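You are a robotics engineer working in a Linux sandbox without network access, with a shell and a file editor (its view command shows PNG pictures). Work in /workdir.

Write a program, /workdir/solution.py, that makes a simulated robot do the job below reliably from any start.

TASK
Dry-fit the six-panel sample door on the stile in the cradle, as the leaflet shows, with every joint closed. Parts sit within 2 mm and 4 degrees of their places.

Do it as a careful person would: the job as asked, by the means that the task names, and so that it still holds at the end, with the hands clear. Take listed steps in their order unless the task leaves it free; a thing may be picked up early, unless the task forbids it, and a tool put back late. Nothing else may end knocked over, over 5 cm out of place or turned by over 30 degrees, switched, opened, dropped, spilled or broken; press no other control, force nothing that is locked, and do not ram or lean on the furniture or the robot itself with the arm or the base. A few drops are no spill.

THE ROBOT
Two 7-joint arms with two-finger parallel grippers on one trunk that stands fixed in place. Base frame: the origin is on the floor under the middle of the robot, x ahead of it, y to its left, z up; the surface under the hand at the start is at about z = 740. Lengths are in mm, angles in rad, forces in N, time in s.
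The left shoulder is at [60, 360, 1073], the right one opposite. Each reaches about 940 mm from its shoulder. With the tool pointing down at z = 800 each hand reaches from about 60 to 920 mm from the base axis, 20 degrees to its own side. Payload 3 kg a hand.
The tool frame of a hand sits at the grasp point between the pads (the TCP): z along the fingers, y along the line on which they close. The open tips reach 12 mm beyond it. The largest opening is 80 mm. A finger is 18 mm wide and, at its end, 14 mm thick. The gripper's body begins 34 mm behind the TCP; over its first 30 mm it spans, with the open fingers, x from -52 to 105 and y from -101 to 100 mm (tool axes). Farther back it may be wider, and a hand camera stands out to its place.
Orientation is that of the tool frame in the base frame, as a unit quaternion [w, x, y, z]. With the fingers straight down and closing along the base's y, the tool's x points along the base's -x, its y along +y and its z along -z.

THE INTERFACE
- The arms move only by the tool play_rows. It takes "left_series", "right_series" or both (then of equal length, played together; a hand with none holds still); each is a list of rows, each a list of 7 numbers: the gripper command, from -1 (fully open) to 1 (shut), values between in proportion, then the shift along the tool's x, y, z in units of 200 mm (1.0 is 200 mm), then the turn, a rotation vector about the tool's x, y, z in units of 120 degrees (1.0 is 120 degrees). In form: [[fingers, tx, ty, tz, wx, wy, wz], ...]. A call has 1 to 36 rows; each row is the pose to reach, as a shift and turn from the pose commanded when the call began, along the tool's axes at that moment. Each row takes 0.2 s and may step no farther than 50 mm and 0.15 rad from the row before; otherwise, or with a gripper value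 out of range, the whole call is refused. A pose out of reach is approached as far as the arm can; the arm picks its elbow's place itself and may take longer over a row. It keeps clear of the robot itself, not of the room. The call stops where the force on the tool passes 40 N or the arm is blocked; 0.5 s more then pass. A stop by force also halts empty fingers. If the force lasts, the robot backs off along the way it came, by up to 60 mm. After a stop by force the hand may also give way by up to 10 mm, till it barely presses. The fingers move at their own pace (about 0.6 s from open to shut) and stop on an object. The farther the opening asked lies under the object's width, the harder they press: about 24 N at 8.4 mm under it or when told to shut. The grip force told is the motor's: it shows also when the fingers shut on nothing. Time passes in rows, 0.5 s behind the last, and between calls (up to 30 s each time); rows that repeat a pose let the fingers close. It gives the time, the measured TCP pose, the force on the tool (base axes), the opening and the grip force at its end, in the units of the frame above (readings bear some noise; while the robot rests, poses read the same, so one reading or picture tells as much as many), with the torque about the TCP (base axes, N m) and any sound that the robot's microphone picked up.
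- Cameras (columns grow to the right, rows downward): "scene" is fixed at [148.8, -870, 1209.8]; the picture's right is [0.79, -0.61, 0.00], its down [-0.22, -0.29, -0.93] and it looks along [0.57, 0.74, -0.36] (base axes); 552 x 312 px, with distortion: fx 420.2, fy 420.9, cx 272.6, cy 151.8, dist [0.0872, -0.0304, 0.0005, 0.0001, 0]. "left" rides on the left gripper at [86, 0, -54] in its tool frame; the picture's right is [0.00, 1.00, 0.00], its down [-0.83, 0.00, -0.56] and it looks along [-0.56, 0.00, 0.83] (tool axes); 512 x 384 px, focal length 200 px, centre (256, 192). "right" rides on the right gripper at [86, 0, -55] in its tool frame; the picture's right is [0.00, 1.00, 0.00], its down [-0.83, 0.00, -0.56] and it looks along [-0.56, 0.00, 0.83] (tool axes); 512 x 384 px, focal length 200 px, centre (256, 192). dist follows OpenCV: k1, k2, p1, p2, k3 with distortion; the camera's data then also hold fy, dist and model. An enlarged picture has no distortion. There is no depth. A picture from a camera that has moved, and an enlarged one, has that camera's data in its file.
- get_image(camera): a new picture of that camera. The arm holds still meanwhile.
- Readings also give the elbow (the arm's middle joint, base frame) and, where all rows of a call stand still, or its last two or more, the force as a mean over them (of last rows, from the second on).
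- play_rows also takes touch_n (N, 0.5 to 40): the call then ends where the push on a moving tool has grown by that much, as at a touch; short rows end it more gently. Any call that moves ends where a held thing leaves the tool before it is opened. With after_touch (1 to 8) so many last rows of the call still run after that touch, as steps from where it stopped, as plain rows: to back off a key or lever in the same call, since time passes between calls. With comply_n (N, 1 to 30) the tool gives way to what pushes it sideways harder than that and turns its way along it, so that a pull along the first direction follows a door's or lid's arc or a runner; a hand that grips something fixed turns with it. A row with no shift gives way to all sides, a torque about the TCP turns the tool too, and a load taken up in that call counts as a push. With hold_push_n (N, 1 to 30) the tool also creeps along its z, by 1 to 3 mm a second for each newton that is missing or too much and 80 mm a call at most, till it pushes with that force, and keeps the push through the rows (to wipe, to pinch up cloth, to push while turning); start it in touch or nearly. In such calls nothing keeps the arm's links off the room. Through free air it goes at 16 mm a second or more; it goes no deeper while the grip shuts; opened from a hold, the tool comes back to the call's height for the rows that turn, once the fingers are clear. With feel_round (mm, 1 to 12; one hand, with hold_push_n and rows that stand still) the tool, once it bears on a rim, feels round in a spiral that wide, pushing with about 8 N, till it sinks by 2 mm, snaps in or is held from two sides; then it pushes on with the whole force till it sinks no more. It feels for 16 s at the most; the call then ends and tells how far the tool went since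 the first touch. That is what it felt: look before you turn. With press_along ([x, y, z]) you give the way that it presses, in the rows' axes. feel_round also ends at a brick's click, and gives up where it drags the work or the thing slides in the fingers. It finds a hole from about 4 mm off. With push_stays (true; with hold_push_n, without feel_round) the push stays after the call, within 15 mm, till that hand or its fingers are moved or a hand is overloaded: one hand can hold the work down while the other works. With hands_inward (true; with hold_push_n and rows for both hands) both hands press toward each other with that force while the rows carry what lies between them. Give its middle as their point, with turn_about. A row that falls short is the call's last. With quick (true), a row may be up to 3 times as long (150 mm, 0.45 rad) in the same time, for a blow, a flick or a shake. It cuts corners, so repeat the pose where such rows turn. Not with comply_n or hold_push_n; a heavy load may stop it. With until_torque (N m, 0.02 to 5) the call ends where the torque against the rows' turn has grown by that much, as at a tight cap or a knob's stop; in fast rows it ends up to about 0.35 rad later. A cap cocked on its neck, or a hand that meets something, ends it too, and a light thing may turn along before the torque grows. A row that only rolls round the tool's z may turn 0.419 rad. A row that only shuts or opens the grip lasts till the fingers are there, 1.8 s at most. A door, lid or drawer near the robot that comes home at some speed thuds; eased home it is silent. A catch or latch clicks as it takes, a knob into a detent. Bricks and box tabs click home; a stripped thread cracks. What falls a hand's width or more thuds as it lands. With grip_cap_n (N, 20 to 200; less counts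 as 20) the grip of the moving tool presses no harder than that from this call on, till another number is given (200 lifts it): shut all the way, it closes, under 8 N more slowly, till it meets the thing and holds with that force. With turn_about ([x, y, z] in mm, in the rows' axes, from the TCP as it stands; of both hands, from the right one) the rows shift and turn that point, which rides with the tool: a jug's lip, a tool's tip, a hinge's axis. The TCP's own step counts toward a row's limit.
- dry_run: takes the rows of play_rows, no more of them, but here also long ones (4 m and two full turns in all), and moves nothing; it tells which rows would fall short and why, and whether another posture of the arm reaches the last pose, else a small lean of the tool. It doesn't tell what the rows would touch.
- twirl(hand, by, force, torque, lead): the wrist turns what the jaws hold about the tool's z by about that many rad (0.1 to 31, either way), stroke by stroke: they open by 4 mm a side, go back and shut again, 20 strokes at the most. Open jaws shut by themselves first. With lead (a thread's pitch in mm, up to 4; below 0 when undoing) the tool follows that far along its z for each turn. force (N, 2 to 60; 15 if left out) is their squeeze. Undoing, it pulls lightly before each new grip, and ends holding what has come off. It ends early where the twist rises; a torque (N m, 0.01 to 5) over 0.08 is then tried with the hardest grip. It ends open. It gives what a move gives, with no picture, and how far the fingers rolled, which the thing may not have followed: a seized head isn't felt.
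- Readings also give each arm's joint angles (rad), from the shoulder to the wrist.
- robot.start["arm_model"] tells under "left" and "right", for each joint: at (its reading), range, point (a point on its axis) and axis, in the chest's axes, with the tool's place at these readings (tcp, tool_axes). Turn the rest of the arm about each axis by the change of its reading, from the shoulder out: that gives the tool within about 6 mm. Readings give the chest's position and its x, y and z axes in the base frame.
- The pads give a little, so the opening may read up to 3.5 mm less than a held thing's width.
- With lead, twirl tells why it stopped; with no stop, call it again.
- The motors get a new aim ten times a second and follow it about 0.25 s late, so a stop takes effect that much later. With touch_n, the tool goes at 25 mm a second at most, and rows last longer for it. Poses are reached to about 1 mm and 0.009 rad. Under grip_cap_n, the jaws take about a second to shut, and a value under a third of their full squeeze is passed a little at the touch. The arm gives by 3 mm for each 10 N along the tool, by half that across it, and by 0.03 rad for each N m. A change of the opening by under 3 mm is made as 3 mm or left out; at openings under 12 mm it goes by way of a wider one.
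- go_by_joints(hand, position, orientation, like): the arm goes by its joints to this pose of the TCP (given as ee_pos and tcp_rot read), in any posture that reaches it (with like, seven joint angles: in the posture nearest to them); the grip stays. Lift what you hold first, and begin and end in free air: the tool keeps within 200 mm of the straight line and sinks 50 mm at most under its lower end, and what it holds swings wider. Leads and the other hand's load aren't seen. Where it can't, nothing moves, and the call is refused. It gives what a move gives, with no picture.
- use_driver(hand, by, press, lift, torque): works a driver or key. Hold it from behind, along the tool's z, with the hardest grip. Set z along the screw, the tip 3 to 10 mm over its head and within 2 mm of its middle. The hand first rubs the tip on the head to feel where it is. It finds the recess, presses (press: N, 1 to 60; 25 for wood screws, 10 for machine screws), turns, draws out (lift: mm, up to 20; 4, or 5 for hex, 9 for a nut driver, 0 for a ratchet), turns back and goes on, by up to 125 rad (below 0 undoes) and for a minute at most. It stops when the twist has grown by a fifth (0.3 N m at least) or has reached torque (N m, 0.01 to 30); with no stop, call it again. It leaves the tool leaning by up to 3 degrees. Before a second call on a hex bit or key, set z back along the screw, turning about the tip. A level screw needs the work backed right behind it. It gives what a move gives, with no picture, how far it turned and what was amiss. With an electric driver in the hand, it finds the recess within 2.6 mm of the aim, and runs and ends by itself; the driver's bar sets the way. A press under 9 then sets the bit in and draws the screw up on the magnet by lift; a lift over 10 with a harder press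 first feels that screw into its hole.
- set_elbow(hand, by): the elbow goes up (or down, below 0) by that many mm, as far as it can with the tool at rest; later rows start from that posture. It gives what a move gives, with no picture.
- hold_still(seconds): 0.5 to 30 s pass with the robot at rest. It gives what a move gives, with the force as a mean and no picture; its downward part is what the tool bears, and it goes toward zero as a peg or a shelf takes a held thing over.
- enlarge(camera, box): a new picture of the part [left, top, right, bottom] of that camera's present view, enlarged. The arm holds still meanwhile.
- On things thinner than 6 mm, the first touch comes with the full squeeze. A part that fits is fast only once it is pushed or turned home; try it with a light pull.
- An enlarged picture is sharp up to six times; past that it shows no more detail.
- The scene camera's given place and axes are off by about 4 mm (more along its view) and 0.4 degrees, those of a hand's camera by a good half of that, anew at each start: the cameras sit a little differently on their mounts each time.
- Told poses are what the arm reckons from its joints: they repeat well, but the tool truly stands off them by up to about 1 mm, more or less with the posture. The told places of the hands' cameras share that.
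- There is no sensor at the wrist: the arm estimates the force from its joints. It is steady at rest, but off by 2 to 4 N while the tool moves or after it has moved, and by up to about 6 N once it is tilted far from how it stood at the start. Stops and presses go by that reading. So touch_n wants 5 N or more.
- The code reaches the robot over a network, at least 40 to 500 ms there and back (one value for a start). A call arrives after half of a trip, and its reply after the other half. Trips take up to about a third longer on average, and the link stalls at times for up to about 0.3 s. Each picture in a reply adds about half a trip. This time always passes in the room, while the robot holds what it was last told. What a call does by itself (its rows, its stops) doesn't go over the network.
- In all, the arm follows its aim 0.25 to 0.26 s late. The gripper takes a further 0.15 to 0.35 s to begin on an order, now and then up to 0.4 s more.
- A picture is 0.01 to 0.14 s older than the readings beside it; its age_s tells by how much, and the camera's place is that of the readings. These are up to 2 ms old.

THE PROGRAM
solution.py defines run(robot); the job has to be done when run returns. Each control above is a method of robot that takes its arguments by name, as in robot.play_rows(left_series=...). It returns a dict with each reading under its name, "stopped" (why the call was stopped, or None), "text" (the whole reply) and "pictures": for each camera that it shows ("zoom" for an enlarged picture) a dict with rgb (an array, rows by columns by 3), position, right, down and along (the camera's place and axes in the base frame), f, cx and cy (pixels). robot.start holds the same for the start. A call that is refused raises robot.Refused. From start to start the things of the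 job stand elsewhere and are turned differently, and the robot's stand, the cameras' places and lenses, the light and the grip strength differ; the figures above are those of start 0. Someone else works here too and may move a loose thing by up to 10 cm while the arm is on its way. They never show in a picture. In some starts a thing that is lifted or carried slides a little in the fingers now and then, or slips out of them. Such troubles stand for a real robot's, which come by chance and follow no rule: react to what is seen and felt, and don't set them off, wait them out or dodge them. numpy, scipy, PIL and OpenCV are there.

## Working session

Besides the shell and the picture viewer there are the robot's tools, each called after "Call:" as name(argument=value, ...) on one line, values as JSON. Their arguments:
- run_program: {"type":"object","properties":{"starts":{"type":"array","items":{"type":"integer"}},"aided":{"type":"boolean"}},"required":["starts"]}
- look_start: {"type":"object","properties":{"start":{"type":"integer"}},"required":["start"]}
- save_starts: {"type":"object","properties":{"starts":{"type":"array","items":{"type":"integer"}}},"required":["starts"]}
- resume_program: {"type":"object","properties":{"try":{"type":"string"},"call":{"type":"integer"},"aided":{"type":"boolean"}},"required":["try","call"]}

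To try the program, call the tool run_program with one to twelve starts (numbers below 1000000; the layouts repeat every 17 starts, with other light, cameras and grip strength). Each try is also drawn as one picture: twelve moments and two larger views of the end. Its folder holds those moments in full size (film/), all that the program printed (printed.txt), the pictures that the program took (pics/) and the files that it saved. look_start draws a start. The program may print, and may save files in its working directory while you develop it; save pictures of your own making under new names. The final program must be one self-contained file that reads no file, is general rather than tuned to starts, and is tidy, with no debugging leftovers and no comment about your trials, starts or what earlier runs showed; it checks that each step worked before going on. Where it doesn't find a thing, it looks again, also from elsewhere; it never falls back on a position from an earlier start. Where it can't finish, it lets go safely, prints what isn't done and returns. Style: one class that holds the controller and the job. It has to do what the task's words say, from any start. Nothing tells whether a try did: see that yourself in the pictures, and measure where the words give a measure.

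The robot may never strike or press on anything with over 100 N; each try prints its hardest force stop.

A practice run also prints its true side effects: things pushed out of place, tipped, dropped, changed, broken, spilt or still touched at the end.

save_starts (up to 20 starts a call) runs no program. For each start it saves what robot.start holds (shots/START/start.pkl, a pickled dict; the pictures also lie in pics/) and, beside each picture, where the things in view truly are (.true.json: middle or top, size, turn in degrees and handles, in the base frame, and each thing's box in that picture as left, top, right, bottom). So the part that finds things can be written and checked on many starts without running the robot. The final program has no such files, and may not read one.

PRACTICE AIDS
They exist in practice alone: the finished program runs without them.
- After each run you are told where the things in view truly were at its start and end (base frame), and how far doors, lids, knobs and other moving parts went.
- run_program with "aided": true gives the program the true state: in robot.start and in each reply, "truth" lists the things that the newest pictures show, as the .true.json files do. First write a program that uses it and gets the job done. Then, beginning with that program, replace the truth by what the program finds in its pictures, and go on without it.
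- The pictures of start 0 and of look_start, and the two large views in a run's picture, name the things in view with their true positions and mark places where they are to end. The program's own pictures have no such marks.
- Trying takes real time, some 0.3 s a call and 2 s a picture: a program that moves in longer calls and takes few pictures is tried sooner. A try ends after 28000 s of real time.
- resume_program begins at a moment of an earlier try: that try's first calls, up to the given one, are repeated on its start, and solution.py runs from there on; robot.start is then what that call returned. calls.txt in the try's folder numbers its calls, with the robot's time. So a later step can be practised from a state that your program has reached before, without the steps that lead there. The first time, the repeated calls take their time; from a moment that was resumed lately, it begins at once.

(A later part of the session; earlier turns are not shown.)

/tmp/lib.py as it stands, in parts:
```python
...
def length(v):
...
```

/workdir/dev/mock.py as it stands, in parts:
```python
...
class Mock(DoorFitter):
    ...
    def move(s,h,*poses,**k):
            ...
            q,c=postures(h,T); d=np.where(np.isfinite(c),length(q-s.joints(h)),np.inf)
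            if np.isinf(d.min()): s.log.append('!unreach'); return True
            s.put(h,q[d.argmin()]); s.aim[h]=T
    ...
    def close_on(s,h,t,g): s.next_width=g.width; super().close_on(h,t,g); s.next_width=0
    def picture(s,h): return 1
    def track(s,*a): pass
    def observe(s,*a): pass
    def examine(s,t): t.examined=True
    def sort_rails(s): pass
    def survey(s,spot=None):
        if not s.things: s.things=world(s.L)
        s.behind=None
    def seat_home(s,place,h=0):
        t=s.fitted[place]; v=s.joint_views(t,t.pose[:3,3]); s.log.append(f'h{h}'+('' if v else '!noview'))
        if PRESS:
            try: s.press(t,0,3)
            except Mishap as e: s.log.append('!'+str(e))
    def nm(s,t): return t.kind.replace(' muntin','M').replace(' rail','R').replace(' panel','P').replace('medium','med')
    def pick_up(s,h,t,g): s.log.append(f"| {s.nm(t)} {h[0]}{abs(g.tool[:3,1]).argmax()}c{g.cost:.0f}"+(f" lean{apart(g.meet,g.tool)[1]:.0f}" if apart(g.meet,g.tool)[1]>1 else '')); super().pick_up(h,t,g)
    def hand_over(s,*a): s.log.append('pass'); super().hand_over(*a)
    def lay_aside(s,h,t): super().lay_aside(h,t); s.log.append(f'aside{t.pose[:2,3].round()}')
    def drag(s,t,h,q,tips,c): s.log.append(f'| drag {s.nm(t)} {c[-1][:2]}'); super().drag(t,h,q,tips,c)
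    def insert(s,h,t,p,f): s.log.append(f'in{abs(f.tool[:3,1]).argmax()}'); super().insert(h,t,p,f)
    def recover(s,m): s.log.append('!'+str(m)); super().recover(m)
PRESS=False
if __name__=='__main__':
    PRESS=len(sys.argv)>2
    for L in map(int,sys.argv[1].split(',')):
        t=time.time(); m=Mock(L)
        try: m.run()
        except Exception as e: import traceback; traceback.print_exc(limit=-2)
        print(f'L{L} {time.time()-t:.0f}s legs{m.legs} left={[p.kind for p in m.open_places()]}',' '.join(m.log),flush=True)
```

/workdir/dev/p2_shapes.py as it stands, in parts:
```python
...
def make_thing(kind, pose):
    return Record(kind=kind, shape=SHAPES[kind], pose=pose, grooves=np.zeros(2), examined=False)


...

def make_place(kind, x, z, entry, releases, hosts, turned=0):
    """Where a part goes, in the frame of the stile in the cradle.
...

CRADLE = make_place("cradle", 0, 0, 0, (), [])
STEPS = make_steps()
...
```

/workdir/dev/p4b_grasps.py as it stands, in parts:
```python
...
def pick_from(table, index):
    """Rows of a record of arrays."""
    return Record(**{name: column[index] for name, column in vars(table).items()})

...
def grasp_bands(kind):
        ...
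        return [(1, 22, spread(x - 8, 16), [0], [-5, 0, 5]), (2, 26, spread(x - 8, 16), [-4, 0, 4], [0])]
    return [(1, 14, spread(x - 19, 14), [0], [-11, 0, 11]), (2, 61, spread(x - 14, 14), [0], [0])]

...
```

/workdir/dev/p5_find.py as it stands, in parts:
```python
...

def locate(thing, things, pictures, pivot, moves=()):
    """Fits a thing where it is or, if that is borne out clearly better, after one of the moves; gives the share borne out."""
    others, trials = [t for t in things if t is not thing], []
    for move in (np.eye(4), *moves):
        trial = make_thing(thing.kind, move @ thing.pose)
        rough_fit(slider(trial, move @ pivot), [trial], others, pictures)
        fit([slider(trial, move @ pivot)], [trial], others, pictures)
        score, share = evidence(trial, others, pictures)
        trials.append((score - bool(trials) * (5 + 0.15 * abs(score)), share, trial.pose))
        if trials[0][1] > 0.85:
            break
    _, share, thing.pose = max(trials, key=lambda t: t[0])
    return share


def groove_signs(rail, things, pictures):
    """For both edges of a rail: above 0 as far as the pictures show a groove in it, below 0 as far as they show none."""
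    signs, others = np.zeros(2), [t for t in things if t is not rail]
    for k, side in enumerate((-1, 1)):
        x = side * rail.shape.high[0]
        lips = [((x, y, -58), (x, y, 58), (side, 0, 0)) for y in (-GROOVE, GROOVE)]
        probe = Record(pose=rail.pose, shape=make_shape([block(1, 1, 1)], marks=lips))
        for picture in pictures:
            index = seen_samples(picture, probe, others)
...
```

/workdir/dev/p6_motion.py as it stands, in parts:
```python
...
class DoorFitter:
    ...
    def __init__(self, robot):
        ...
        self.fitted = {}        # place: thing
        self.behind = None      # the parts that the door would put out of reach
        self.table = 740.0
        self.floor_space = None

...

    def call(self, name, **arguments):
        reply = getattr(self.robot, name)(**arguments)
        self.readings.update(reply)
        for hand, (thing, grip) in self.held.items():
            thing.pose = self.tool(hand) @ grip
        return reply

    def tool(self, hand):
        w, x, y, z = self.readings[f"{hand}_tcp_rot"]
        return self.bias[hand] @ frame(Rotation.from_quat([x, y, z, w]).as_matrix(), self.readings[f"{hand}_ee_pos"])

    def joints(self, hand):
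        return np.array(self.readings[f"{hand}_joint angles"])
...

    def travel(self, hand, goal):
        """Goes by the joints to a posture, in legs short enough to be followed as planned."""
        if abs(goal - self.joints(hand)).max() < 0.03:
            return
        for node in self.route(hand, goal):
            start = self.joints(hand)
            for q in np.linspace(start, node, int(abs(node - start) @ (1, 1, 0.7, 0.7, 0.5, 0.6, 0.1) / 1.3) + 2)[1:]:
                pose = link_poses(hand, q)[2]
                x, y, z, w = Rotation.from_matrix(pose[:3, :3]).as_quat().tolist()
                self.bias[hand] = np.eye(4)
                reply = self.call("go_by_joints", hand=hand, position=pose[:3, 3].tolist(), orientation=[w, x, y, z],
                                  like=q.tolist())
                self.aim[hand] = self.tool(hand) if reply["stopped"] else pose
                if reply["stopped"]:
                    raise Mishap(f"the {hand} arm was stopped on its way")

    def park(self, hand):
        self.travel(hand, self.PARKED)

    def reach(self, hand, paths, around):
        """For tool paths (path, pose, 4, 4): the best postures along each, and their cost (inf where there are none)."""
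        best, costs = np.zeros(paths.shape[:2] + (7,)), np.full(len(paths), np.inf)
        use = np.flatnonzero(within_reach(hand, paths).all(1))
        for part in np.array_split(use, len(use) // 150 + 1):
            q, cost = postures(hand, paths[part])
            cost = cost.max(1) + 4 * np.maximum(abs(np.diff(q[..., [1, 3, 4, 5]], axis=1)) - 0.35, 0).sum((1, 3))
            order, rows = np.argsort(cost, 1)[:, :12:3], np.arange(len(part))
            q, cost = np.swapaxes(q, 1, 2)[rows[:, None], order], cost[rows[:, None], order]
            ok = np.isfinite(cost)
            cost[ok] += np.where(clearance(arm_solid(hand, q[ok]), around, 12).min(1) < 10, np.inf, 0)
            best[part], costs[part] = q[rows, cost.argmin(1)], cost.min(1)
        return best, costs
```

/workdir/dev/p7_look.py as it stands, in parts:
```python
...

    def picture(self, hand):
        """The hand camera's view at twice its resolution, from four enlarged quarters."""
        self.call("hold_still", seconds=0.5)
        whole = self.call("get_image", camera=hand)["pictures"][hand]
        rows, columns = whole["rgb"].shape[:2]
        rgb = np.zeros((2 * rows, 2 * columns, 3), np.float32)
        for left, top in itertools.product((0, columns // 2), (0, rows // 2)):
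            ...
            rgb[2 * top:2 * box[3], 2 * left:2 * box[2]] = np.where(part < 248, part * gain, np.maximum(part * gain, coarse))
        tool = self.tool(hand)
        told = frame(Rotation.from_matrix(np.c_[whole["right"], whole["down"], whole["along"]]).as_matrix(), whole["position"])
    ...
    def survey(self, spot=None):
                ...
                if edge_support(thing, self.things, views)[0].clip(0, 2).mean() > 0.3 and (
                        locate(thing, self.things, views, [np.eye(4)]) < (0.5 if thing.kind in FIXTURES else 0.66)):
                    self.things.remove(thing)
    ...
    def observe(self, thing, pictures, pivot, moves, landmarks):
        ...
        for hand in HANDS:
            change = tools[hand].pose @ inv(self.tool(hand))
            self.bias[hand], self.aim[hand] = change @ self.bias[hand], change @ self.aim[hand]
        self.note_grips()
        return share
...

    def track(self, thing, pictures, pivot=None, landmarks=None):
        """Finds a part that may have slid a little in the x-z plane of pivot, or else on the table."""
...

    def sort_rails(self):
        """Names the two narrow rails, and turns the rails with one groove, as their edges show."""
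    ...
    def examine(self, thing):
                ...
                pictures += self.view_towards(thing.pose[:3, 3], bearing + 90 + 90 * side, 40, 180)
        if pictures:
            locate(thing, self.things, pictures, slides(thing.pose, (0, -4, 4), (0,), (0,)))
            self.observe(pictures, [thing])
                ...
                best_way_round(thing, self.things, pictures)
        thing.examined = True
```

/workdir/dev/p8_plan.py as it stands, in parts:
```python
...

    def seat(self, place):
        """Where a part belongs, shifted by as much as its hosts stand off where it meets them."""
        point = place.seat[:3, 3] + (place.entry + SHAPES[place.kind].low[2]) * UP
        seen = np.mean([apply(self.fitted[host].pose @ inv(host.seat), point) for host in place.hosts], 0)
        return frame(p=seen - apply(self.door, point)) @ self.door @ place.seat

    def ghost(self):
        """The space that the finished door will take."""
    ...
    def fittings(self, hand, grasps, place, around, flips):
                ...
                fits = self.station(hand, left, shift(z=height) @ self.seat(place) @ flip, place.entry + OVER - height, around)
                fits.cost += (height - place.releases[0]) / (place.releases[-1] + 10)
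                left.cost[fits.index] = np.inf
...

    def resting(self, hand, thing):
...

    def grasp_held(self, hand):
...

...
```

View /workdir/pics/o109.png

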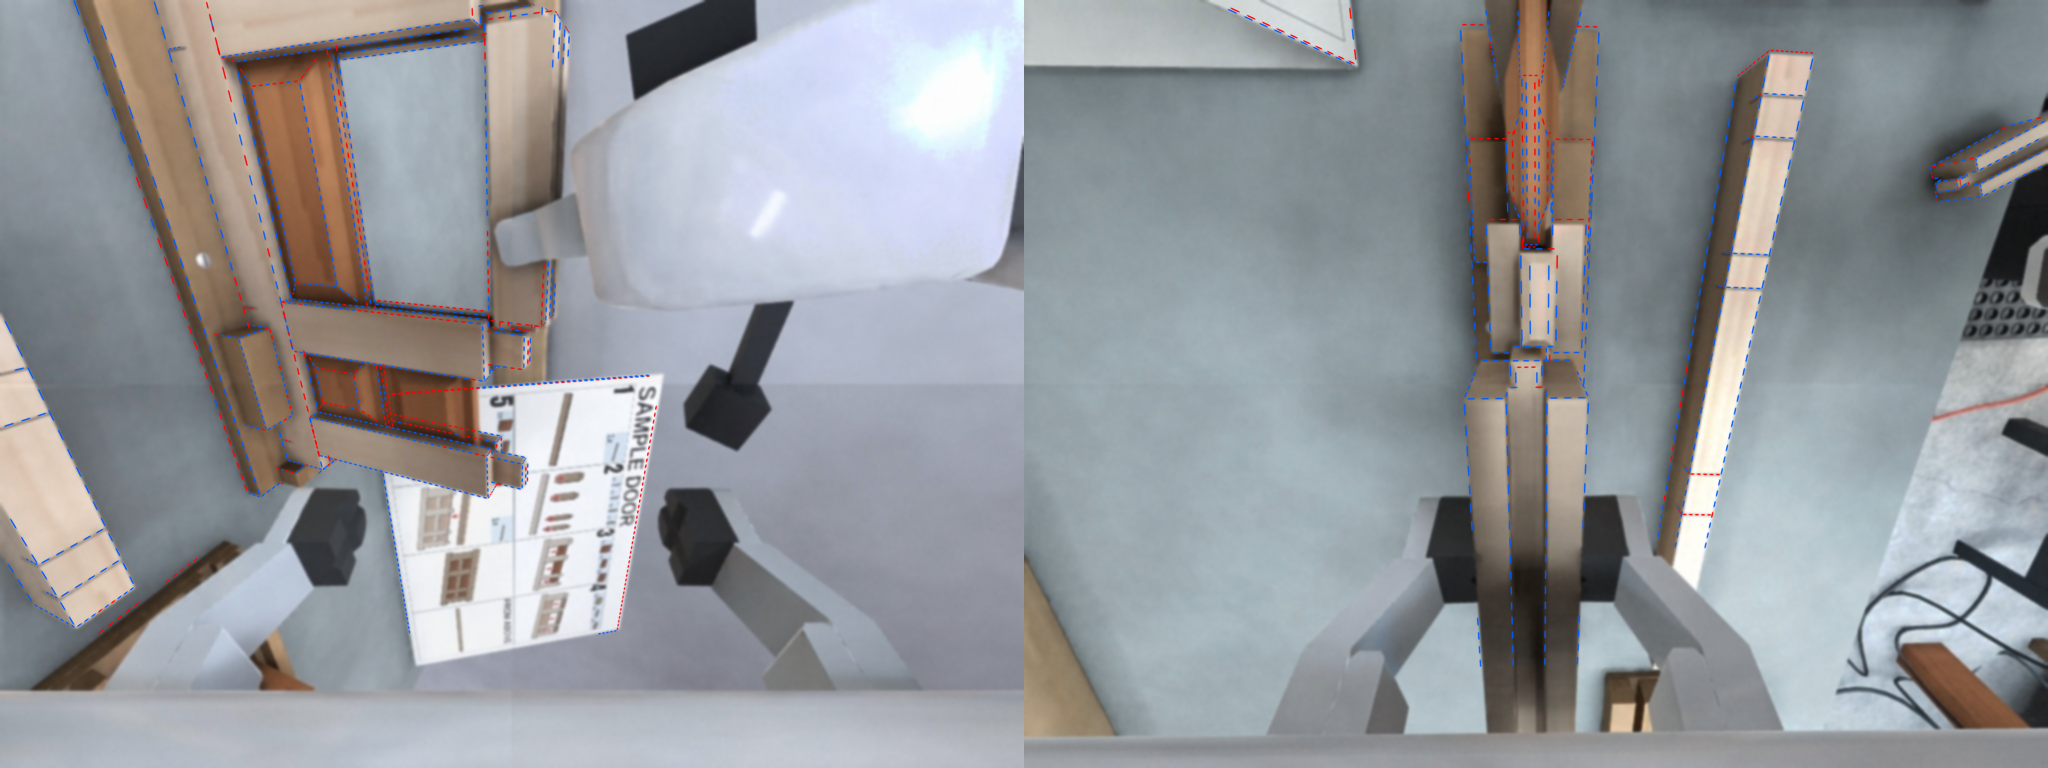

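```bash
cd /workdir/dev; python3 - <<'E'
import re
def sub(f,a,b,n=1):
    s=open(f).read(); assert a in s,(f,a); open(f,'w').write(s.replace(a,b) if n==0 else s.replace(a,b,n))
def cut(f,a,b,new):
    s=open(f).read(); i=s.index(a); j=s.index(b,i) if b else len(s); open(f,'w').write(s[:i]+new+s[j:])
open('ed.py','w').write('''def sub(f,a,b,n=1):
    s=open(f).read(); assert a in s,(f,a); open(f,'w').write(s.replace(a,b) if n==0 else s.replace(a,b,n))
def cut(f,a,b,new):
    s=open(f).read(); i=s.index(a); j=s.index(b,i) if b else len(s); open(f,'w').write(s[:i]+new+s[j:])
''')
# shapes
sub('p2_shapes.py','pose=pose, grooves=np.zeros(2), examined=False)','pose=pose, grooves=np.zeros(2), examined=False, shifts=0)')
cut('p2_shapes.py','def make_place','CRADLE =','''def make_place(kind, x, z, entry, releases, turned=0):
    """Where a part goes, in the frame of the stile in the cradle.

    entry is the height over its seat at which it meets the door, releases those at which it may be let go.
    """
    return Record(kind=kind, seat=shift(x, 0, z) @ turn(0, turned), entry=entry, releases=releases)


def make_steps():
    rails = [make_place(name, x, 79, 20, (0,)) for name, (_, x, _) in RAILS.items()]
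    infill = [[make_place(f"{name} {part}", x, z, entry, releases) for name, (_, x) in BAYS.items()]
              for part, z, entry, releases in (("panel", 40.5, 152, (40, 52, 72, 80, 90, 107)),
                                               ("muntin", 78, 97, (28, 34, 42, 52, 62)),
                                               ("panel", 115.5, 77, (0, 8, 16, 24, 29, 36)))]
    return [[make_place("stile", 0, 0, 20, (0, 4, 8))], rails, *infill, [make_place("stile", 0, 158, 20, (0, 6, 12), 180)]]


''')
sub('p2_shapes.py','make_place("cradle", 0, 0, 0, (), [])','make_place("cradle", 0, 0, 0, ())')
sub('p4b_grasps.py','(2, 61, spread(x - 14, 14), [0], [0])','(2, 61, spread(x - 14, 14), [-4.5, 0, 4.5], [0])')
sub('p4b_grasps.py','TURNS =','LEANS = (0, 10, 18)      # by how many degrees the hand may come in askew\nTURNS =')
# locate: second round
cut('p5_find.py','def locate','def groove_signs','''def locate(thing, things, pictures, pivot, moves=()):
    """Fits a thing where it is or, if that is borne out clearly better, after one of the moves; gives the share borne out."""
    others, grip = [t for t in things if t is not thing], inv(thing.pose) @ pivot

    def tried(pose):
        trial = make_thing(thing.kind, pose)
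        rough_fit(slider(trial, pose @ grip), [trial], others, pictures)
        fit([slider(trial, trial.pose @ grip)], [trial], others, pictures)
        trial.score, trial.share = evidence(trial, others, pictures)
        return trial

    best = tried(thing.pose)
    for near in (True, False, True):
        if best.share < (0.9 if near else 0.8):
            nudges = slides(best.pose @ grip, (-3, 0, 3), (-3, 0, 3), (0,)) if near else moves
            rival = max((tried(move @ best.pose) for move in nudges), key=lambda t: t.score, default=best)
            if rival.score > best.score + (3 if near else 8 + 0.15 * abs(best.score)):
                best = rival
    thing.pose = best.pose
    return best.share


''')
# motion
sub('p6_motion.py','''        self.behind = None      # the parts that the door would put out of reach
''','''        self.behind = None      # the parts that the door would put out of reach
        self.stirred = []       # spots where things may have been shifted
''')
cut('p6_motion.py','    def call(','    def tool(','''    def call(self, name, **arguments):
        reply = getattr(self.robot, name)(**arguments)
        self.readings.update(reply)
        for hand, (thing, grip) in list(self.held.items()):
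            thing.pose = self.tool(hand) @ grip
            if self.gap(hand) < 3:
                del self.held[hand]
                self.things.remove(thing)
                raise Mishap(f"the {thing.kind} slipped out of the {hand} hand", thing.pose[:3, 3])
        return reply

''')
cut('p6_motion.py','    def travel(','    def park(','''    def travel(self, hand, goal):
        """Goes by the joints to a posture, in legs short enough to be followed as planned."""
        if abs(goal - self.joints(hand)).max() < 0.03:
            return
        self.set_bias(hand, np.eye(4))
        for node in self.route(hand, goal):
            start = self.joints(hand)
            for q in np.linspace(start, node, int(abs(node - start) @ (1, 1, 0.7, 0.7, 0.5, 0.6, 0.1) / 1.3) + 2)[1:]:
                poses = link_poses(hand, np.linspace(self.joints(hand), q, 9))[2]
                x, y, z, w = Rotation.from_matrix(poses[-1, :3, :3]).as_quat().tolist()
                try:
                    stopped = self.call("go_by_joints", hand=hand, position=poses[-1, :3, 3].tolist(),
                                        orientation=[w, x, y, z], like=q.tolist())["stopped"]
                    self.aim[hand] = poses[-1]
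                except self.robot.Refused:
                    stopped = not self.move(hand, *poses[1:], step=20)
                if stopped:
                    raise Mishap(f"the {hand} arm was stopped on its way")

    def set_bias(self, hand, bias):
        self.aim[hand], self.bias[hand] = bias @ inv(self.bias[hand]) @ self.aim[hand], bias

    def back_off(self, hand):
        """Draws a hand out from among the things: a load goes up, empty fingers go straight back."""
        for _ in range(4):
            self.aim[hand] = self.tool(hand)
            if clearance(self.limb(hand), self.room()) > 10:
                return
            self.move(hand, shift(z=35) @ self.aim[hand] if hand in self.held else self.aim[hand] @ shift(z=-35), step=5)

''')
# look
cut('p7_look.py','        rgb = np.zeros((2 * rows','        tool = self.tool(hand)','''        rgb = cv2.resize(whole["rgb"], None, fx=2, fy=2, interpolation=cv2.INTER_CUBIC).astype(np.float32)
        for left, top in itertools.product((0, columns // 2), (0, rows // 2)):
            zoom = self.call("enlarge", camera=hand, box=[left, top, left + columns // 2, top + rows // 2])["pictures"]["zoom"]
            fine = cv2.resize(zoom["rgb"], (columns, rows)).astype(np.float32)
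            coarse = rgb[2 * top:2 * top + rows, 2 * left:2 * left + columns]
            weight = np.where(np.maximum(fine, coarse) < 240, np.float32(1), np.float32(0.01))
            gain = np.divide(*[cv2.blur(cv2.blur(image * weight, (61, 61)), (61, 61)) + 0.01 for image in (coarse, fine)])
            coarse[:] = np.where(fine < 248, fine * gain, np.maximum(fine * gain, coarse))
''')
sub('p7_look.py','''        self.call("hold_still", seconds=0.5)
''','''        self.set_bias(hand, np.eye(4))
        self.call("hold_still", seconds=0.5)
''')
sub('p7_look.py','locate(thing, self.things, views, [np.eye(4)])','locate(thing, self.things, views, lying(thing))')
sub('p7_look.py','''            change = tools[hand].pose @ inv(self.tool(hand))
            self.bias[hand], self.aim[hand] = change @ self.bias[hand], change @ self.aim[hand]
''','''            self.set_bias(hand, tools[hand].pose @ inv(self.tool(hand)) @ self.bias[hand])
''')
cut('p7_look.py','    def track(','    def sort_rails','''    def track(self, thing, pictures, pivot, landmarks=(), far=True):
        """Finds a part that may have slid in the x-z plane of pivot."""
        landmarks = landmarks or [t for t in self.things if t.kind in FIXTURES and t.kind != "leaflet"]
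        for steps, angles in [((0, -7, 7), (0, -8, 8))] + far * [((0, -9, 9, -18, 18), (0, -9, 9, -18, 18, -28, 28, -40, 40))]:
            if self.observe(thing, pictures, pivot, slides(pivot, steps, steps, angles), landmarks) > SURE:
                return
        raise Mishap(f"the {thing.kind} is not where it should be", thing.pose[:3, 3])

''')
cut('p7_look.py','        if pictures:\n            locate','@@' and None,'''        thing.examined = True
        if pictures:
            self.track(thing, pictures, lying(thing), far=False)
            if thing.kind == "stile":
                best_way_round(thing, self.things, pictures)
''')
# plan
cut('p8_plan.py','    def seat(','    def ghost(','''    def seat(self, place):
        return self.door @ place.seat

''')
sub('p8_plan.py','fits.cost += (height - place.releases[0]) / (place.releases[-1] + 10)','fits.cost += (height / 70) ** 2 + (height > place.releases[0]) / 4')
cut('p8_plan.py','    def resting(','    def grasp_held(','''    def resting(self, hand, thing, grasp, shun=()):
        """Where the hand can lay a part down with a grasp: clear of the rest, and within reach once the door stands."""
        count, shape, (low, high) = 6000, thing.shape, self.floor_space
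        faces = [turn(0, 90), turn(0, -90)]
        if not thing.kind.endswith("panel"):
            faces += [turn(1, 90), turn(1, -90)] if thing.kind.endswith("rail") else [np.eye(4), turn(0, 180)]
        yaws = self.random.normal(np.pi * self.random.integers(2, size=count), 0.1 if thing.kind == "stile" else 3)
        poses = self.door @ frame(rot(2, yaws)) @ self.random.choice(faces, count)
        poses[:, :3, 3] = np.c_[self.random.uniform(low, high, (count, 2)), np.zeros(count)]
        corners = apply(poses, shape.corners)
        poses[:, 2, 3] = self.table - corners[..., 2].min(1)
        poses = poses[((corners[..., :2] > low - 10) & (corners[..., :2] < high + 10)).all((1, 2))]
        bodies = solid(poses, shape.boxes)
        gap = clearance(bodies, join(solid_of(t for t in self.things if t is not thing), self.ghost()), 60)
        use = (gap > 12) & (clearance(bodies, solid_of(shun), 80) > 70)
        poses, gap = poses[use], gap[use]
        before_door = np.clip(170 - abs(apply(inv(self.door), poses[:, :3, 3])[:, 1]), 0, 30) / 30
        turned = 3 - np.einsum("nij,ij->n", poses[:, :3, :3], thing.pose[:3, :3])
        grasps = pick_from(pick_from(grasp, None), np.zeros(len(poses), int))
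        grasps.meet, grasps.opening = grasps.tool, grasps.width + PLAY
        grasps.cost = (60 / gap + before_door + length(poses[:, :3, 3] - thing.pose[:3, 3]) / 500
                       + turned * shape.high.max() / 200 + 4 * (abs(poses[:, 2, 0]) > 0.9))
        spots = self.station(hand, grasps, poses, RISE, join(self.room(thing), self.ghost()))
        return pick_from(spots, spots.cost.argmin()) if len(spots.cost) else None

''')
sub('p4b_grasps.py','{name: column[index] for','{name: np.asarray(column)[index] for')
cut('p8_plan.py','    def grasp_held(',None,'''    def grasp_held(self, hand):
        thing, grip = self.held[hand]
        return Record(meet=inv(grip), tool=inv(grip), width=thing.gripped, opening=thing.gripped + PLAY, cost=0.0)

    def dragging(self, thing, good, without=()):
        """A way to slide a part under the fingertips to a pose that is good: hand, posture, tool pose and shifts."""
        shape, around = thing.shape, self.room(thing, *without)
        ways = np.array([np.array([(0, 0, 0), bend, (x, y, 0)]) @ self.door[:3, :3].T
                         for x in range(-330, 331, 30) for y in range(-200, 1, 20) for bend in ((x, 0, 0), (x / 2, y / 2, 0))])
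        ways = ways[np.argsort(length(np.diff(ways, axis=1)).sum(1), kind="stable")][2:]
        moves = frame(p=np.concatenate([np.linspace(ways[:, k], ways[:, k + 1], 10, axis=1) for k in (0, 1)], 1))
        ends = (moves[:, -1] @ thing.pose)[:, :2, 3]
        use = np.flatnonzero(((ends > self.floor_space[0]) & (ends < self.floor_space[1] + 20)).all(1))
        for other in (t for t in self.things if t is not thing and t not in without):
            gaps = clearance(solid(moves[use] @ thing.pose, shape.boxes), solid_of([other]), 10)
            use = use[(gaps.min(1) > np.minimum(gaps[:, 0] - 1.5, 5)) & (gaps[:, -1] > 8)]
        top = thing.pose[:3, 3] + UP * (shape.high / np.maximum(abs(thing.pose[2, :3]), 1e-6)).min()
        along = thing.pose[:3, shape.high.argmax()]
        for k in itertools.islice((k for k in use if good(moves[k, -1] @ thing.pose)), 12):
            across = unit(np.cross(along, UP))
            tips = fingertip_poses(top - 4 * across * (across @ unit(ways[k, 2])), along, (0, -20, 20, -35, 35, -50, 50), (0, -25, 25))
            paths = np.concatenate([(shift(z=40) @ tips)[:, None], moves[k, [0, 3, 6, 9, 13, 16, 19]] @ tips[:, None]], 1)
            paths = paths[clearance(solid(paths, hand_boxes(20)), around, 6).min(1) > 4]
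            hand, q, cost = self.handier(paths, around, 2 * (1 - paths[:, 0, 2, 2] ** 2))
            if hand:
                return hand, q[0], paths[cost, 1], ways[k]
        return None

    def handier(self, paths, around, costs=0):
        """The hand that follows one of the tool paths most easily, its postures and that path's index."""
        best = np.inf, None, None, None
        for hand in (h for h in HANDS if h not in self.held and len(paths)):
            q, cost = self.reach(hand, paths, around)
            k = (cost + costs).argmin()
            best = min(best, ((cost + costs)[k], hand, q[k], k), key=lambda b: b[0])
        return best[1:]
''')
sub('p8_plan.py','''            hand, q, cost = self.handier(paths, around, 2 * (1 - paths[:, 0, 2, 2] ** 2))
            if hand:
                return hand, q[0], paths[cost, 1], ways[k]''','''            hand, q, best = self.handier(paths, around, 2 * (1 - paths[:, 0, 2, 2] ** 2))
            if hand:
                return hand, q[0], paths[best, 1], ways[k]''')
E
cat > p9_act.py <<'E'

    # ------------------------------------------------------------ handling

    def close_on(self, hand, thing, grasp):
        """Goes in from the drawn-back pose and shuts the fingers on the part."""
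        tool = thing.pose @ grasp.meet
        self.glide(hand, tool @ shift(z=-BACK), step=8)
        if self.move(hand, tool, step=4, touch_n=10):
            self.settle(hand, tool, 0.4)
            self.set_fingers(hand, 0)
            if -4.5 < self.gap(hand) - grasp.width < 2.5:
                thing.gripped = float(grasp.width)
                self.held[hand] = thing, inv(grasp.tool)
                return
        self.set_fingers(hand, max(grasp.opening, min(self.gap(hand) + PLAY, 80)))
        self.move(hand, tool @ shift(z=-BACK), step=8)
        raise Mishap(f"the {hand} hand got no hold of the {thing.kind}", thing.pose[:3, 3])

    def let_go(self, hand):
        thing, _ = self.held.pop(hand)
        self.set_fingers(hand, min(thing.gripped + PLAY, 80))
        self.move(hand, self.aim[hand] @ shift(z=-15), step=3)
        self.glide(hand, self.aim[hand] @ shift(z=15 - BACK), step=10)

    def measure_hold(self, hand, pictures, landmarks=()):
        """Measures how the part sits in the fingers; tells whether that is still much as it was."""
        thing, grip = self.held[hand]
        self.track(thing, pictures, self.tool(hand) @ shift(z=PAD), landmarks)
        return np.less(apart(grip, self.held[hand][1]), 4).all()

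    def check_hold(self, hand):
        """Like measure_hold, by the hand's own camera, and only if the part looks out of place."""
        pictures = [self.picture(hand)]
        return evidence(self.held[hand][0], self.things, pictures)[1] > 0.7 or self.measure_hold(hand, pictures)

    def sight(self, hand, thing):
        """Makes sure, from close by, that a part lies where it was last seen; gives the small move to where it is."""
        before = thing.pose
        self.track(thing, [self.picture(hand)], lying(thing), far=False)
        if np.greater(apart(before, thing.pose), 5).any():
            raise Mishap(f"the {thing.kind} has been moved", thing.pose[:3, 3])
        return thing.pose @ inv(before)

    def pick_up(self, hand, thing, grasp):
        self.park(OTHER[hand])
        self.set_fingers(hand, grasp.opening)
        self.travel(hand, grasp.q[0])
        self.sight(hand, thing)
        thing.lay = thing.pose
        if clearance(solid_of([thing]), solid_of(t for t in self.loose() if t is not thing)) < 3:
            self.stirred.append(thing.pose[:3, 3])
        self.close_on(hand, thing, grasp)
        self.glide(hand, shift(z=20) @ self.aim[hand], step=4)
        self.glide(hand, shift(z=RISE - 20) @ self.aim[hand], step=10)
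        self.check_hold(hand)

    def hand_over(self, giver, thing, plan):
        taker = OTHER[giver]
        self.park(taker)
        self.travel(giver, plan.postures[0])
        self.set_fingers(taker, plan.taker.width + PLAY)
        self.travel(taker, plan.postures[1])
        if self.measure_hold(giver, [self.picture(giver), self.picture(taker)]):
            self.close_on(taker, thing, Record(meet=plan.taker.tool, opening=self.opening[taker], **vars(plan.taker)))
            self.let_go(giver)
            self.park(giver)
            self.check_hold(taker)

    def lay_down(self, hand, thing, spot=None):
        """Lowers the held part till it touches: on spot, on a free spot, or else where it lay."""
        grasp = self.grasp_held(hand)
        spot = spot or self.resting(hand, thing, grasp)
        pose = spot.pose if spot else thing.lay
        over = shift(z=RISE) @ pose @ grasp.tool
        q, cost = self.reach(hand, np.array([[over, pose @ grasp.tool]]), self.room())
        if np.isinf(cost[0]):
            raise Mishap(f"no room to lay the {thing.kind} down")
        self.park(OTHER[hand])
        self.travel(hand, q[0, 0])
        self.move(hand, shift(z=-RISE - 2) @ over, step=4, touch_n=8)
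        self.let_go(hand)
        self.behind = None
        self.track(thing, [self.picture(hand)], lying(thing), far=False)

    def drag(self, thing, hand, posture, tips, way):
        self.park(OTHER[hand])
        self.set_fingers(hand, 20)
        self.travel(hand, posture)
        tips = self.sight(hand, thing) @ tips
        self.glide(hand, shift(z=8) @ tips, step=8)
        self.move(hand, shift(z=-8) @ tips, step=2, touch_n=5)
        for leg in np.diff(way, axis=0):
            for _ in range(count := int(np.ceil(length(leg) / 120))):
                self.aim[hand] = self.tool(hand)
                self.move(hand, frame(p=leg / count) @ self.aim[hand], step=4, hold_push_n=7,
                          press_along=(-self.aim[hand][2, :3]).tolist())
        thing.pose = frame(p=(self.tool(hand) - tips)[:3, 3] * (1, 1, 0)) @ thing.pose
        self.aim[hand] = self.tool(hand)
        self.move(hand, shift(z=45) @ self.aim[hand], step=6)
        self.aim[hand] = self.tool(hand)
        self.stirred.append(thing.pose[:3, 3])

    def joint_views(self, thing, spot, bearing=0, avoid=()):
        """Pictures from the front, by a free hand, of a part that stands at spot; of both ends if it is long."""
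        targets = [spot + offset * self.door[:3, 0] for offset in ((-130, 130) if thing.kind == "stile" else (0,))]
        return [picture for target in targets for picture in self.view_towards(
            target, bearing, 20, 190, target + block(3, min(thing.shape.high[0], 60), 15), avoid=avoid)]

    def insert(self, hand, thing, place, fitting):
        """Lines the held part up over its place, lowers it in and lets go; leaves off if it slides in the fingers."""
        flip = min(thing.shape.flips, key=lambda f: apart(self.seat(place) @ f, fitting.pose)[1])
        swept, gates = [self.limb(hand, q) for q in fitting.q], [place.entry + 5] + [place.entry - 16] * (place.entry > 20)

        def tool_at(height, nudge=(0, 0)):
            return shift(z=height) @ self.seat(place) @ shift(*nudge) @ flip @ inv(self.held[hand][1])

        def height():
            return self.tool(hand)[2, 3] - tool_at(0)[2, 3]

        def line_up(gate, nudge):
            spot = self.seat(place)[:3, 3] + (gate + thing.shape.low[2] + 8) * UP
            self.settle(hand, tool_at(gate))
            for _ in range(3):
                pictures = self.joint_views(thing, spot, avoid=swept) + [self.picture(hand)]
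                if not self.measure_hold(hand, pictures, list(self.fitted.values())):
                    return False
                off = apply(tool_at(gate) @ self.held[hand][1], thing.shape.corners) - apply(thing.pose, thing.shape.corners)
                self.settle(hand, tool_at(gate, nudge), 0.15)
                if length(off).max() < 2:
                    break
            return True

        def lower(nudge):
            """Tells whether the part went in; None if the grasp no longer serves."""
            for gate in gates:
                if not line_up(gate, nudge):
                    return None
                fits = self.fittings(hand, pick_from(self.grasp_held(hand), None), place, self.room(), [flip])
                if not len(fits.cost):
                    return None
                release = fits.pose[0, 2, 3] - self.seat(place)[2, 3]
                goal = gates[-1] if gate != gates[-1] else release - 2 * (release < 1)
                self.move(hand, shift(z=goal - gate) @ self.aim[hand], step=2, touch_n=9)
                if height() > max(goal, place.releases[-1]) + 2.5:
                    return False
            return True

        self.park(OTHER[hand])
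        self.travel(hand, fitting.q[2])
        if not self.check_hold(hand):
            return
        self.glide(hand, tool_at(gates[0] + 6), step=6)
        for nudge in ((0, 0), (0, 0), (0, 0.8), (0, -0.8), (0.8, 0), (-0.8, 0)):
            outcome, reached = lower(nudge), height()
            if outcome:
                self.let_go(hand)
                return self.seat_home(place, thing, reached)
            self.move(hand, shift(z=gates[0] + (20 if outcome is None else 6) - reached) @ self.aim[hand], step=5)
            if outcome is None:
                return
        raise Mishap(f"the {thing.kind} does not go in")

    def seat_home(self, place, thing, highest):
        """Looks whether a part has gone all the way in, and presses it down if not."""
        allowed = 1.2
        for bearing in (0, -25, 25, 0, -25, 25):
            thing.pose, pivot = self.seat(place), self.door @ shift(*place.seat[:3, 3])
            pictures = self.joint_views(thing, pivot[:3, 3] + (thing.shape.low[2] + 20) * UP, bearing)
            moves = slides(pivot, (0,), np.arange(5, highest + 10, 5), (0, -4, 4))
            if self.observe(thing, pictures, pivot, moves, list(self.fitted.values())) > SURE:
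                error = to_twist(inv(self.door @ shift(*place.seat[:3, 3])) @ thing.pose @ frame(place.seat[:3, :3].T))
                lopsided = error[4] * thing.shape.high[0]
                if error[2] + abs(lopsided) > allowed:
                    self.press(thing, -np.clip(lopsided / 2, -0.7, 0.7), error[2] + abs(lopsided))
                    allowed = 2
                elif length(error[:2]) < 3:
                    thing.pose = level(thing.pose) if place is BASE else self.seat(place)
                    self.fitted[place] = thing
                    return
        raise Mishap(f"the {thing.kind} is not in its place", thing.pose[:3, 3])

    def press(self, thing, side, depth):
        """Presses a part down by depth with the shut fingertips, at that share of the way to its end."""
        top = apply(frame(self.door[:3, :3], thing.pose[:3, 3]), thing.shape.high * (side, 0, 1))
        tips = fingertip_poses(top, self.door[:3, 0], (0, -25, 25, -45, 45, -65, 65, -85, 85), (0, -20, 20, -40, 40))
        paths = np.stack([shift(z=15) @ tips @ shift(z=-30), shift(z=8) @ tips, shift(z=-depth) @ tips], 1)
        paths = paths[clearance(solid(paths, hand_boxes(0)), self.room(thing), 4).min(1) > 2]
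        hand, q, best = self.handier(paths, self.room(thing))
        if hand:
            start, over, home = paths[best]
            self.park(OTHER[hand])
            self.set_fingers(hand, 0)
            self.travel(hand, q[0])
            self.glide(hand, over, step=8)
            self.move(hand, shift(z=-7) @ home, step=2, touch_n=15)
            self.move(hand, over, start, step=8)

    # ------------------------------------------------------------ the job

    def open_places(self):
        """The empty places of the first step that isn't done."""
        return next((places for step in STEPS if (places := [p for p in step if p not in self.fitted])), [])

    def due(self):
        """The open places with the parts that may go there; the stile that lies groove down is kept for the top."""
        pairs = [(place, t) for place in self.open_places() for t in self.things
                 if t.kind == place.kind and t not in self.fitted.values()]
        return pairs if BASE in self.fitted else sorted(pairs, key=lambda pair: -pair[1].pose[2, 2])[:1]

    def ways_to_lift(self, thing, around, pose=None, leans=LEANS):
        """For each hand that can lift a part, its best grasp; the squarest and cheapest come first."""
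        for lean in leans:
            picks = self.pickings(thing, around, lean, pose)
            yield from sorted(((hand, pick_from(p, p.cost.argmin())) for hand, p in picks.items() if len(p.cost)),
                              key=lambda way: way[1].cost)

    def handy(self, thing, around, pose=None):
        """Whether a part can be lifted with ease."""
        return sum((p.cost < 5).sum() for p in self.pickings(thing, around, 0, pose).values()) > 2

    def in_the_way(self):
        """The parts that have to be brought forward before the rails go in."""
        if self.behind is None:
            around = join(self.room(*self.loose()), self.ghost())
            self.behind = [t for t in self.loose() if len(self.fitted) <= 2 and not t.kind.endswith("panel") and (
                clearance(solid_of([t]), self.ghost()) < 5 or not self.handy(t, around))]
        return self.behind

    def set_aside(self, thing, shun=()):
        """Moves a part to where it is easy to lift, or away from the shunned parts; tells whether there was a way."""
        around = self.room(thing)
        if thing.shifts > 5:
            return False
        for hand, grasp in self.ways_to_lift(thing, around):
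            if spot := self.resting(hand, thing, grasp, shun):
                thing.shifts += 1
                self.pick_up(hand, thing, grasp)
                self.lay_down(hand, thing, spot)
                return True
        if shun:
            way = self.dragging(thing, lambda pose: clearance(solid(pose, thing.shape.boxes), solid_of(shun), 40) > 35)
        else:
            way = not self.handy(thing, around) and self.dragging(thing, functools.partial(self.handy, thing, around))
        if way:
            thing.shifts += 1
            self.drag(thing, *way)
        return bool(way)

    def unblock(self, thing):
        """Sets aside a neighbour that keeps the hands from a part; tells whether there was a way."""
        if self.handy(thing, self.room(thing)):
            return False
        near = sorted((t for t in self.loose() if t is not thing and not t.kind.endswith("panel")),
                      key=lambda t: float(clearance(solid_of([t]), solid_of([thing]), 300)))[:4]
        for gone in (list(group) for size in (1, 2, 4) for group in itertools.combinations(near, size)):
            around = self.room(thing, *gone)
            if any(self.ways_to_lift(thing, around)) or self.dragging(thing, functools.partial(self.handy, thing, around), gone):
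                if any(self.set_aside(t, [thing]) for t in gone):
                    return True
        return False

    def carry_on(self, hand, thing):
        """Takes the part in the hand one stage nearer to its place, or lays it down if there is no way."""
        for place in [place for place, part in self.due() if part is thing] * 3:
            if plan := self.plan(thing, place, {hand: pick_from(self.grasp_held(hand), None)}):
                return self.insert(hand, thing, place, plan.fitting) if plan.fitting else self.hand_over(hand, thing, plan)
        self.lay_down(hand, thing)

    def fetch(self, pairs):
        """Picks up the part that gets to its place most easily; tells whether there was one."""
        for lean in LEANS:
            plans = [(thing, plan) for place, thing in pairs
                     if (plan := self.plan(thing, place, self.pickings(thing, self.room(thing), lean)))]
            if plans:
                thing, plan = min(plans, key=lambda p: p[1].cost)
                self.pick_up(plan.hand, thing, plan.grasp)
                return True
        return False

    def advance(self):
        """Does the next thing that needs doing; tells whether there was a way."""
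        for hand, (thing, _) in list(self.held.items()):
            self.carry_on(hand, thing)
            return True
        while self.stirred:
            self.survey(self.stirred.pop())
        for thing in self.loose():
            if thing.kind in ("stile", "bottom rail", "frieze rail", "top rail") and not thing.examined:
                self.examine(thing)
        self.sort_rails()
        due, behind = self.due(), self.in_the_way()
        wanted = [thing for _, thing in due]
        first = sorted(behind, key=lambda t: t in wanted)
        last = [(place, thing) for place, thing in due if [thing] == first[-1:]]
        return (any(map(self.set_aside, first[:-1] if last else first)) or any(map(self.unblock, first[:-1] if last else first))
                or last and (self.fetch(last) or self.set_aside(first[-1]) or self.unblock(first[-1]))
                or self.fetch(due) or any(map(self.set_aside, wanted)) or any(map(self.unblock, wanted)))

    def take_stock(self):
        """The first look round: the things, the table and the stile that may already lie in the cradle."""
        self.survey()
        if "cradle" in self.lacking():
            raise Mishap("no cradle in sight")
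        self.table = np.median([apply(t.pose, t.shape.corners)[:, 2].min() for t in self.things if not t.kind.endswith("panel")])
        borne = np.concatenate([apply(t.pose, t.shape.corners if t.kind in FIXTURES else np.zeros((1, 3))) for t in self.things])
        self.floor_space = borne[:, :2].min(0), borne[:, :2].max(0)
        cradle = self.fitted[CRADLE] = next(t for t in self.things if t.kind == "cradle")
        cradle.pose = level(cradle.pose @ turn(2, 180 * (cradle.pose[0, 1] < 0)))
        for stile in (t for t in self.things if t.kind == "stile" and length(t.pose[:3, 3] - cradle.pose[:3, 3]) < 6):
            self.examine(stile)
            if stile.pose[2, 2] > 0.99:
                stile.pose, self.fitted[BASE] = level(stile.pose), stile

    def recover(self, mishap):
        for hand in HANDS:
            self.back_off(hand)
        if mishap.spot is not None:
            self.stirred.append(mishap.spot)

    def run(self):
        self.take_stock()
        mishaps = 0
        for _ in range(120):
            try:
                if not self.open_places() or not self.advance():
                    break
            except Mishap as mishap:
                print(mishap)
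                mishaps += 1
                if mishaps > 5:
                    break
                self.recover(mishap)
        for hand in HANDS:
            self.park(hand)


def run(robot):
    DoorFitter(robot).run()
E
python3 - <<'E'
import sys; sys.path.insert(0,'/workdir/dev'); from ed import *
cut('mock.py','    def picture(s','PRESS=False','''    def picture(s,h): return 1
    def track(s,*a,**k): pass
    def check_hold(s,h): return True
    def examine(s,t): t.examined=True
    def sort_rails(s): pass
    def survey(s,spot=None):
        if not s.things: s.things=world(s.L)
        s.behind=None
    def seat_home(s,place,t,h=0):
        t.pose=s.seat(place); v=s.joint_views(t,t.pose[:3,3]); s.log.append(f'h{h:.0f}'+('' if v else '!noview'))
        if PRESS:
            n=s.legs; s.press(t,0,3)
            if n==s.legs: s.log.append('!nopress')
        s.fitted[place]=t
    def advance(s):
        s.steps=getattr(s,'steps',0)+1
        if s.steps>60 or len(s.fitted)>STOPAT: return False
        return super().advance()
    def nm(s,t): return t.kind.replace(' muntin','M').replace(' rail','R').replace(' panel','P').replace('medium','med')
    def pick_up(s,h,t,g): s.log.append(f"| {s.nm(t)} {h[0]}{abs(g.tool[:3,1]).argmax()}c{g.cost:.0f}"+(f" lean{apart(g.meet,g.tool)[1]:.0f}" if apart(g.meet,g.tool)[1]>1 else '')); super().pick_up(h,t,g)
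    def hand_over(s,*a): s.log.append('pass'); super().hand_over(*a)
    def lay_down(s,h,t,*a): super().lay_down(h,t,*a); t.pose=shift(z=2)@t.pose; s.log.append(f'aside{t.pose[:2,3].round()}')
    def drag(s,t,h,q,tips,c): s.log.append(f'| drag {s.nm(t)} {c[1][:2].round()}{c[-1][:2].round()}'); super().drag(t,h,q,tips,c)
    def insert(s,h,t,p,f): s.log.append(f'in{abs(f.tool[:3,1]).argmax()}'); super().insert(h,t,p,f)
    def recover(s,m): s.log.append('!'+str(m)); super().recover(m)
STOPAT=int(os.environ.get('STOPAT',99))
''')
sub('mock.py',"' '.join(m.log),flush","' '.join(m.log)[:900],flush")
sub('mock.py',"if np.isinf(d.min()): s.log.append('!unreach'); return True","if np.isinf(d.min()): s.log.append('!unreach'); s.put(h,s.joints(h)); s.aim[h]=T; s.force(h,T); continue")
sub('mock.py',"    def call(s","""    def force(s,h,T):
        x,y,z,w=Rotation.from_matrix(T[:3,:3]).as_quat(); s.readings.update({f'{h}_tcp_rot':[w,x,y,z],f'{h}_ee_pos':T[:3,3]})
        for hand,(t,g) in s.held.items(): t.pose=s.tool(hand)@g
    def call(s""")
E
export OMP_NUM_THREADS=1; (STOPAT=5 timeout 500 python3 mock.py 0,1,2,3,4,5,6,7,8 > /tmp/a.txt 2>&1 &  STOPAT=5 timeout 500 python3 mock.py 9,10,11,12,13,14,15,16 > /tmp/b.txt 2>&1; wait); cat /tmp/a.txt /tmp/b.txt | sed "s/left=\['medium panel', 'long panel', 'short panel'\]/ok/" | cut -c1-700 | head -60
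```

```text
Traceback (most recent call last):
  File "/workdir/dev/mock.py", line 66, in hand_over
    def hand_over(s,*a): s.log.append('pass'); super().hand_over(*a)
                                               ~~~~~~~~~~~~~~~~~^^^^
  File "/tmp/lib.py", line 1575, in hand_over
    self.close_on(taker, thing, Record(meet=plan.taker.tool, opening=self.opening[taker], **vars(plan.taker)))
                                ~~~~~~^^^^^^^^^^^^^^^^^^^^^^^^^^^^^^^^^^^^^^^^^^^^^^^^^^^^^^^^^^^^^^^^^^^^^^^
TypeError: Record() got multiple values for keyword argument 'meet'
L0 11s legs66 left=['bottom rail', 'lock rail'] | stile r1c1 aside[692. -51.] | drag bottomR [ -0. 150.][-80. 150.] | drag friezeR [  0. -60.][  0. -60.] | friezeR r1c1 in1 h-2 | friezeR r1c1 aside[ 597. -309.] | topR r0c1 in0 h-2 | bottomR l0c3 pass
Traceback (most recent call last):
  File "/workdir/dev/mock.py", line 66, in hand_over
    def hand_over(s,*a): s.log.append('pass'); super().hand_over(*a)
                                               ~~~~~~~~~~~~~~~~~^^^^
  File "/tmp/lib.py", line 1575, in hand_over
    self.close_on(taker, thing, Record(meet=plan.taker.tool, opening=self.opening[taker], **vars(plan.taker)))
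                                ~~~~~~^^^^^^^^^^^^^^^^^^^^^^^^^^^^^^^^^^^^^^^^^^^^^^^^^^^^^^^^^^^^^^^^^^^^^^^
TypeError: Record() got multiple values for keyword argument 'meet'
L1 6s legs77 left=['bottom rail'] | drag medM [ -0. 120.][ -0. 120.] | stile l1c1 in1 h-2 | stile l1c1 aside[681. 109.] | lockR l0c1 in0 h-2 | lockR l1c1 aside[579.  70.] | topR l0c1 in0 h-2 | friezeR l0c1 in0 h-2 | bottomR l1c1 pass
no free way for the right arm
no free way for the right arm
no free way for the right arm
L2 28s legs68 left=['frieze rail'] | drag topR [-20.  15.][-40.  30.] | stile l1c3 lean10 aside[653. -80.] | topR l0c2 aside[867. 515.] | lockR l0c1 in0 h-2 | bottomR l0c2 in0 !no free way for the right arm in0 !no free way for the right arm in0 !no free way for the right arm in0 h-2 | topR l0c1 pass in1 h-2
Traceback (most recent call last):
  File "/workdir/dev/mock.py", line 66, in hand_over
    def hand_over(s,*a): s.log.append('pass'); super().hand_over(*a)
                                               ~~~~~~~~~~~~~~~~~^^^^
  File "/tmp/lib.py", line 1575, in hand_over
    self.close_on(taker, thing, Record(meet=plan.taker.tool, opening=self.opening[taker], **vars(plan.taker)))
                                ~~~~~~^^^^^^^^^^^^^^^^^^^^^^^^^^^^^^^^^^^^^^^^^^^^^^^^^^^^^^^^^^^^^^^^^^^^^^^
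TypeError: Record() got multiple values for keyword argument 'meet'
L3 3s legs54 left=['bottom rail'] | drag stile [0. 0.][-20.  -0.] | stile l1c1 aside[ 573. -180.] | lockR l0c1 in0 h-2 | friezeR l0c1 in0 h-2 | topR l0c2 in0 h-2 | bottomR l0c1 pass
Traceback (most recent call last):
  File "/workdir/dev/mock.py", line 66, in hand_over
    def hand_over(s,*a): s.log.append('pass'); super().hand_over(*a)
                                               ~~~~~~~~~~~~~~~~~^^^^
  File "/tmp/lib.py", line 1575, in hand_over
    self.close_on(taker, thing, Record(meet=plan.taker.tool, opening=self.opening[taker], **vars(plan.taker)))
                                ~~~~~~^^^^^^^^^^^^^^^^^^^^^^^^^^^^^^^^^^^^^^^^^^^^^^^^^^^^^^^^^^^^^^^^^^^^^^^
TypeError: Record() got multiple values for keyword argument 'meet'
L4 3s legs67 left=['bottom rail'] | lockR l0c2 in0 h-2 | lockR l1c1 aside[568. 185.] | topR l0c1 in0 h-2 | friezeR l0c2 pass in0 h-2 | bottomR l0c1 pass
L5 7s legs0 left=['stile'] 
L6 6s legs73 ok | lockR l0c1 in0 h-2 | lockR l1c4 lean10 aside[630. 228.] | bottomR l0c1 in0 h-2 | topR r0c1 in0 h-2 | friezeR r0c4 in0 h-2
L7 22s legs55 ok | friezeR l0c1 in0 h-2 | topR l0c2 in0 h-2 | bottomR l0c1 in0 h-2 | drag lockR [0. 0.][-20.  -0.] | lockR l0c1 in0 h-2
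L8 3s legs79 ok | topR l0c1 in0 h-2 | friezeR l0c1 in0 h-2 | lockR l0c1 in0 h-2 | stile l1c1 aside[573. 364.] | bottomR l0c2 in0 h-2
L9 7s legs14 left=['stile'] | stile r1c1 aside[ 579. -252.] | drag bottomR [0. 0.][-20.  -0.]
L10 25s legs81 ok | stile l1c1 aside[694. 126.] | topR l0c1 in0 h-2 | friezeR l0c1 in0 h-2 | lockR l0c1 in0 h-2 | bottomR l0c2 in0 h-2
L11 4s legs69 ok | drag shortM [0. 0.][-20.  -0.] | shortM r1c1 aside[ 606. -111.] | drag bottomR [-40. 105.][-80. 210.] | friezeR l0c1 in0 h-2 | lockR l0c1 in0 h-2 | bottomR l0c1 in0 h-2 | topR l1c1 pass in1 h-2
L12 109s legs75 left=['top rail'] | stile l1c1 aside[697. 173.] | drag topR [-0. 60.][-0. 60.] | drag topR [-0. 30.][-0. 30.] | drag topR [-0. 30.][-0. 30.] | drag topR [-0. 30.][-0. 30.] | drag topR [-0. 30.][-0. 30.] | drag shortM [ -0. 240.][-60. 240.] | friezeR l0c1 in0 h-2 | lockR l0c1 in0 h-2 | bottomR l0c2 in0 h-2
L13 10s legs16 left=['stile'] | medM l1c1 aside[848. 512.] | topR r0c3 aside[ 788. -529.]
L14 4s legs71 ok | drag stile [0. 0.][-20.  -0.] | drag friezeR [0. 0.][-20.  -0.] | friezeR l0c1 in0 h-2 | friezeR l1c1 aside[571.  62.] | topR l0c1 in0 h-2 | bottomR l0c2 in0 h-2 | lockR l0c1 in0 h-2
L15 7s legs137 ok | stile r1c3 aside[562. 117.] | stile r2c3 pass in1 h-2 | stile l1c3 lean10 aside[ 615. -189.] | medM r1c1 aside[688. 152.] | shortM r1c1 aside[652. 226.] | bottomR l1c1 in1 h-2 | lockR l0c2 in0 h-2 | topR l1c1 pass in0 h-2 | friezeR l0c1 in0 h-2
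Traceback (most recent call last):
  File "/workdir/dev/mock.py", line 66, in hand_over
    def hand_over(s,*a): s.log.append('pass'); super().hand_over(*a)
                                               ~~~~~~~~~~~~~~~~~^^^^
  File "/tmp/lib.py", line 1575, in hand_over
    self.close_on(taker, thing, Record(meet=plan.taker.tool, opening=self.opening[taker], **vars(plan.taker)))
                                ~~~~~~^^^^^^^^^^^^^^^^^^^^^^^^^^^^^^^^^^^^^^^^^^^^^^^^^^^^^^^^^^^^^^^^^^^^^^^
TypeError: Record() got multiple values for keyword argument 'meet'
L16 3s legs14 left=['stile'] | topR l0c1 aside[564.  91.] | stile l1c1 pass
```

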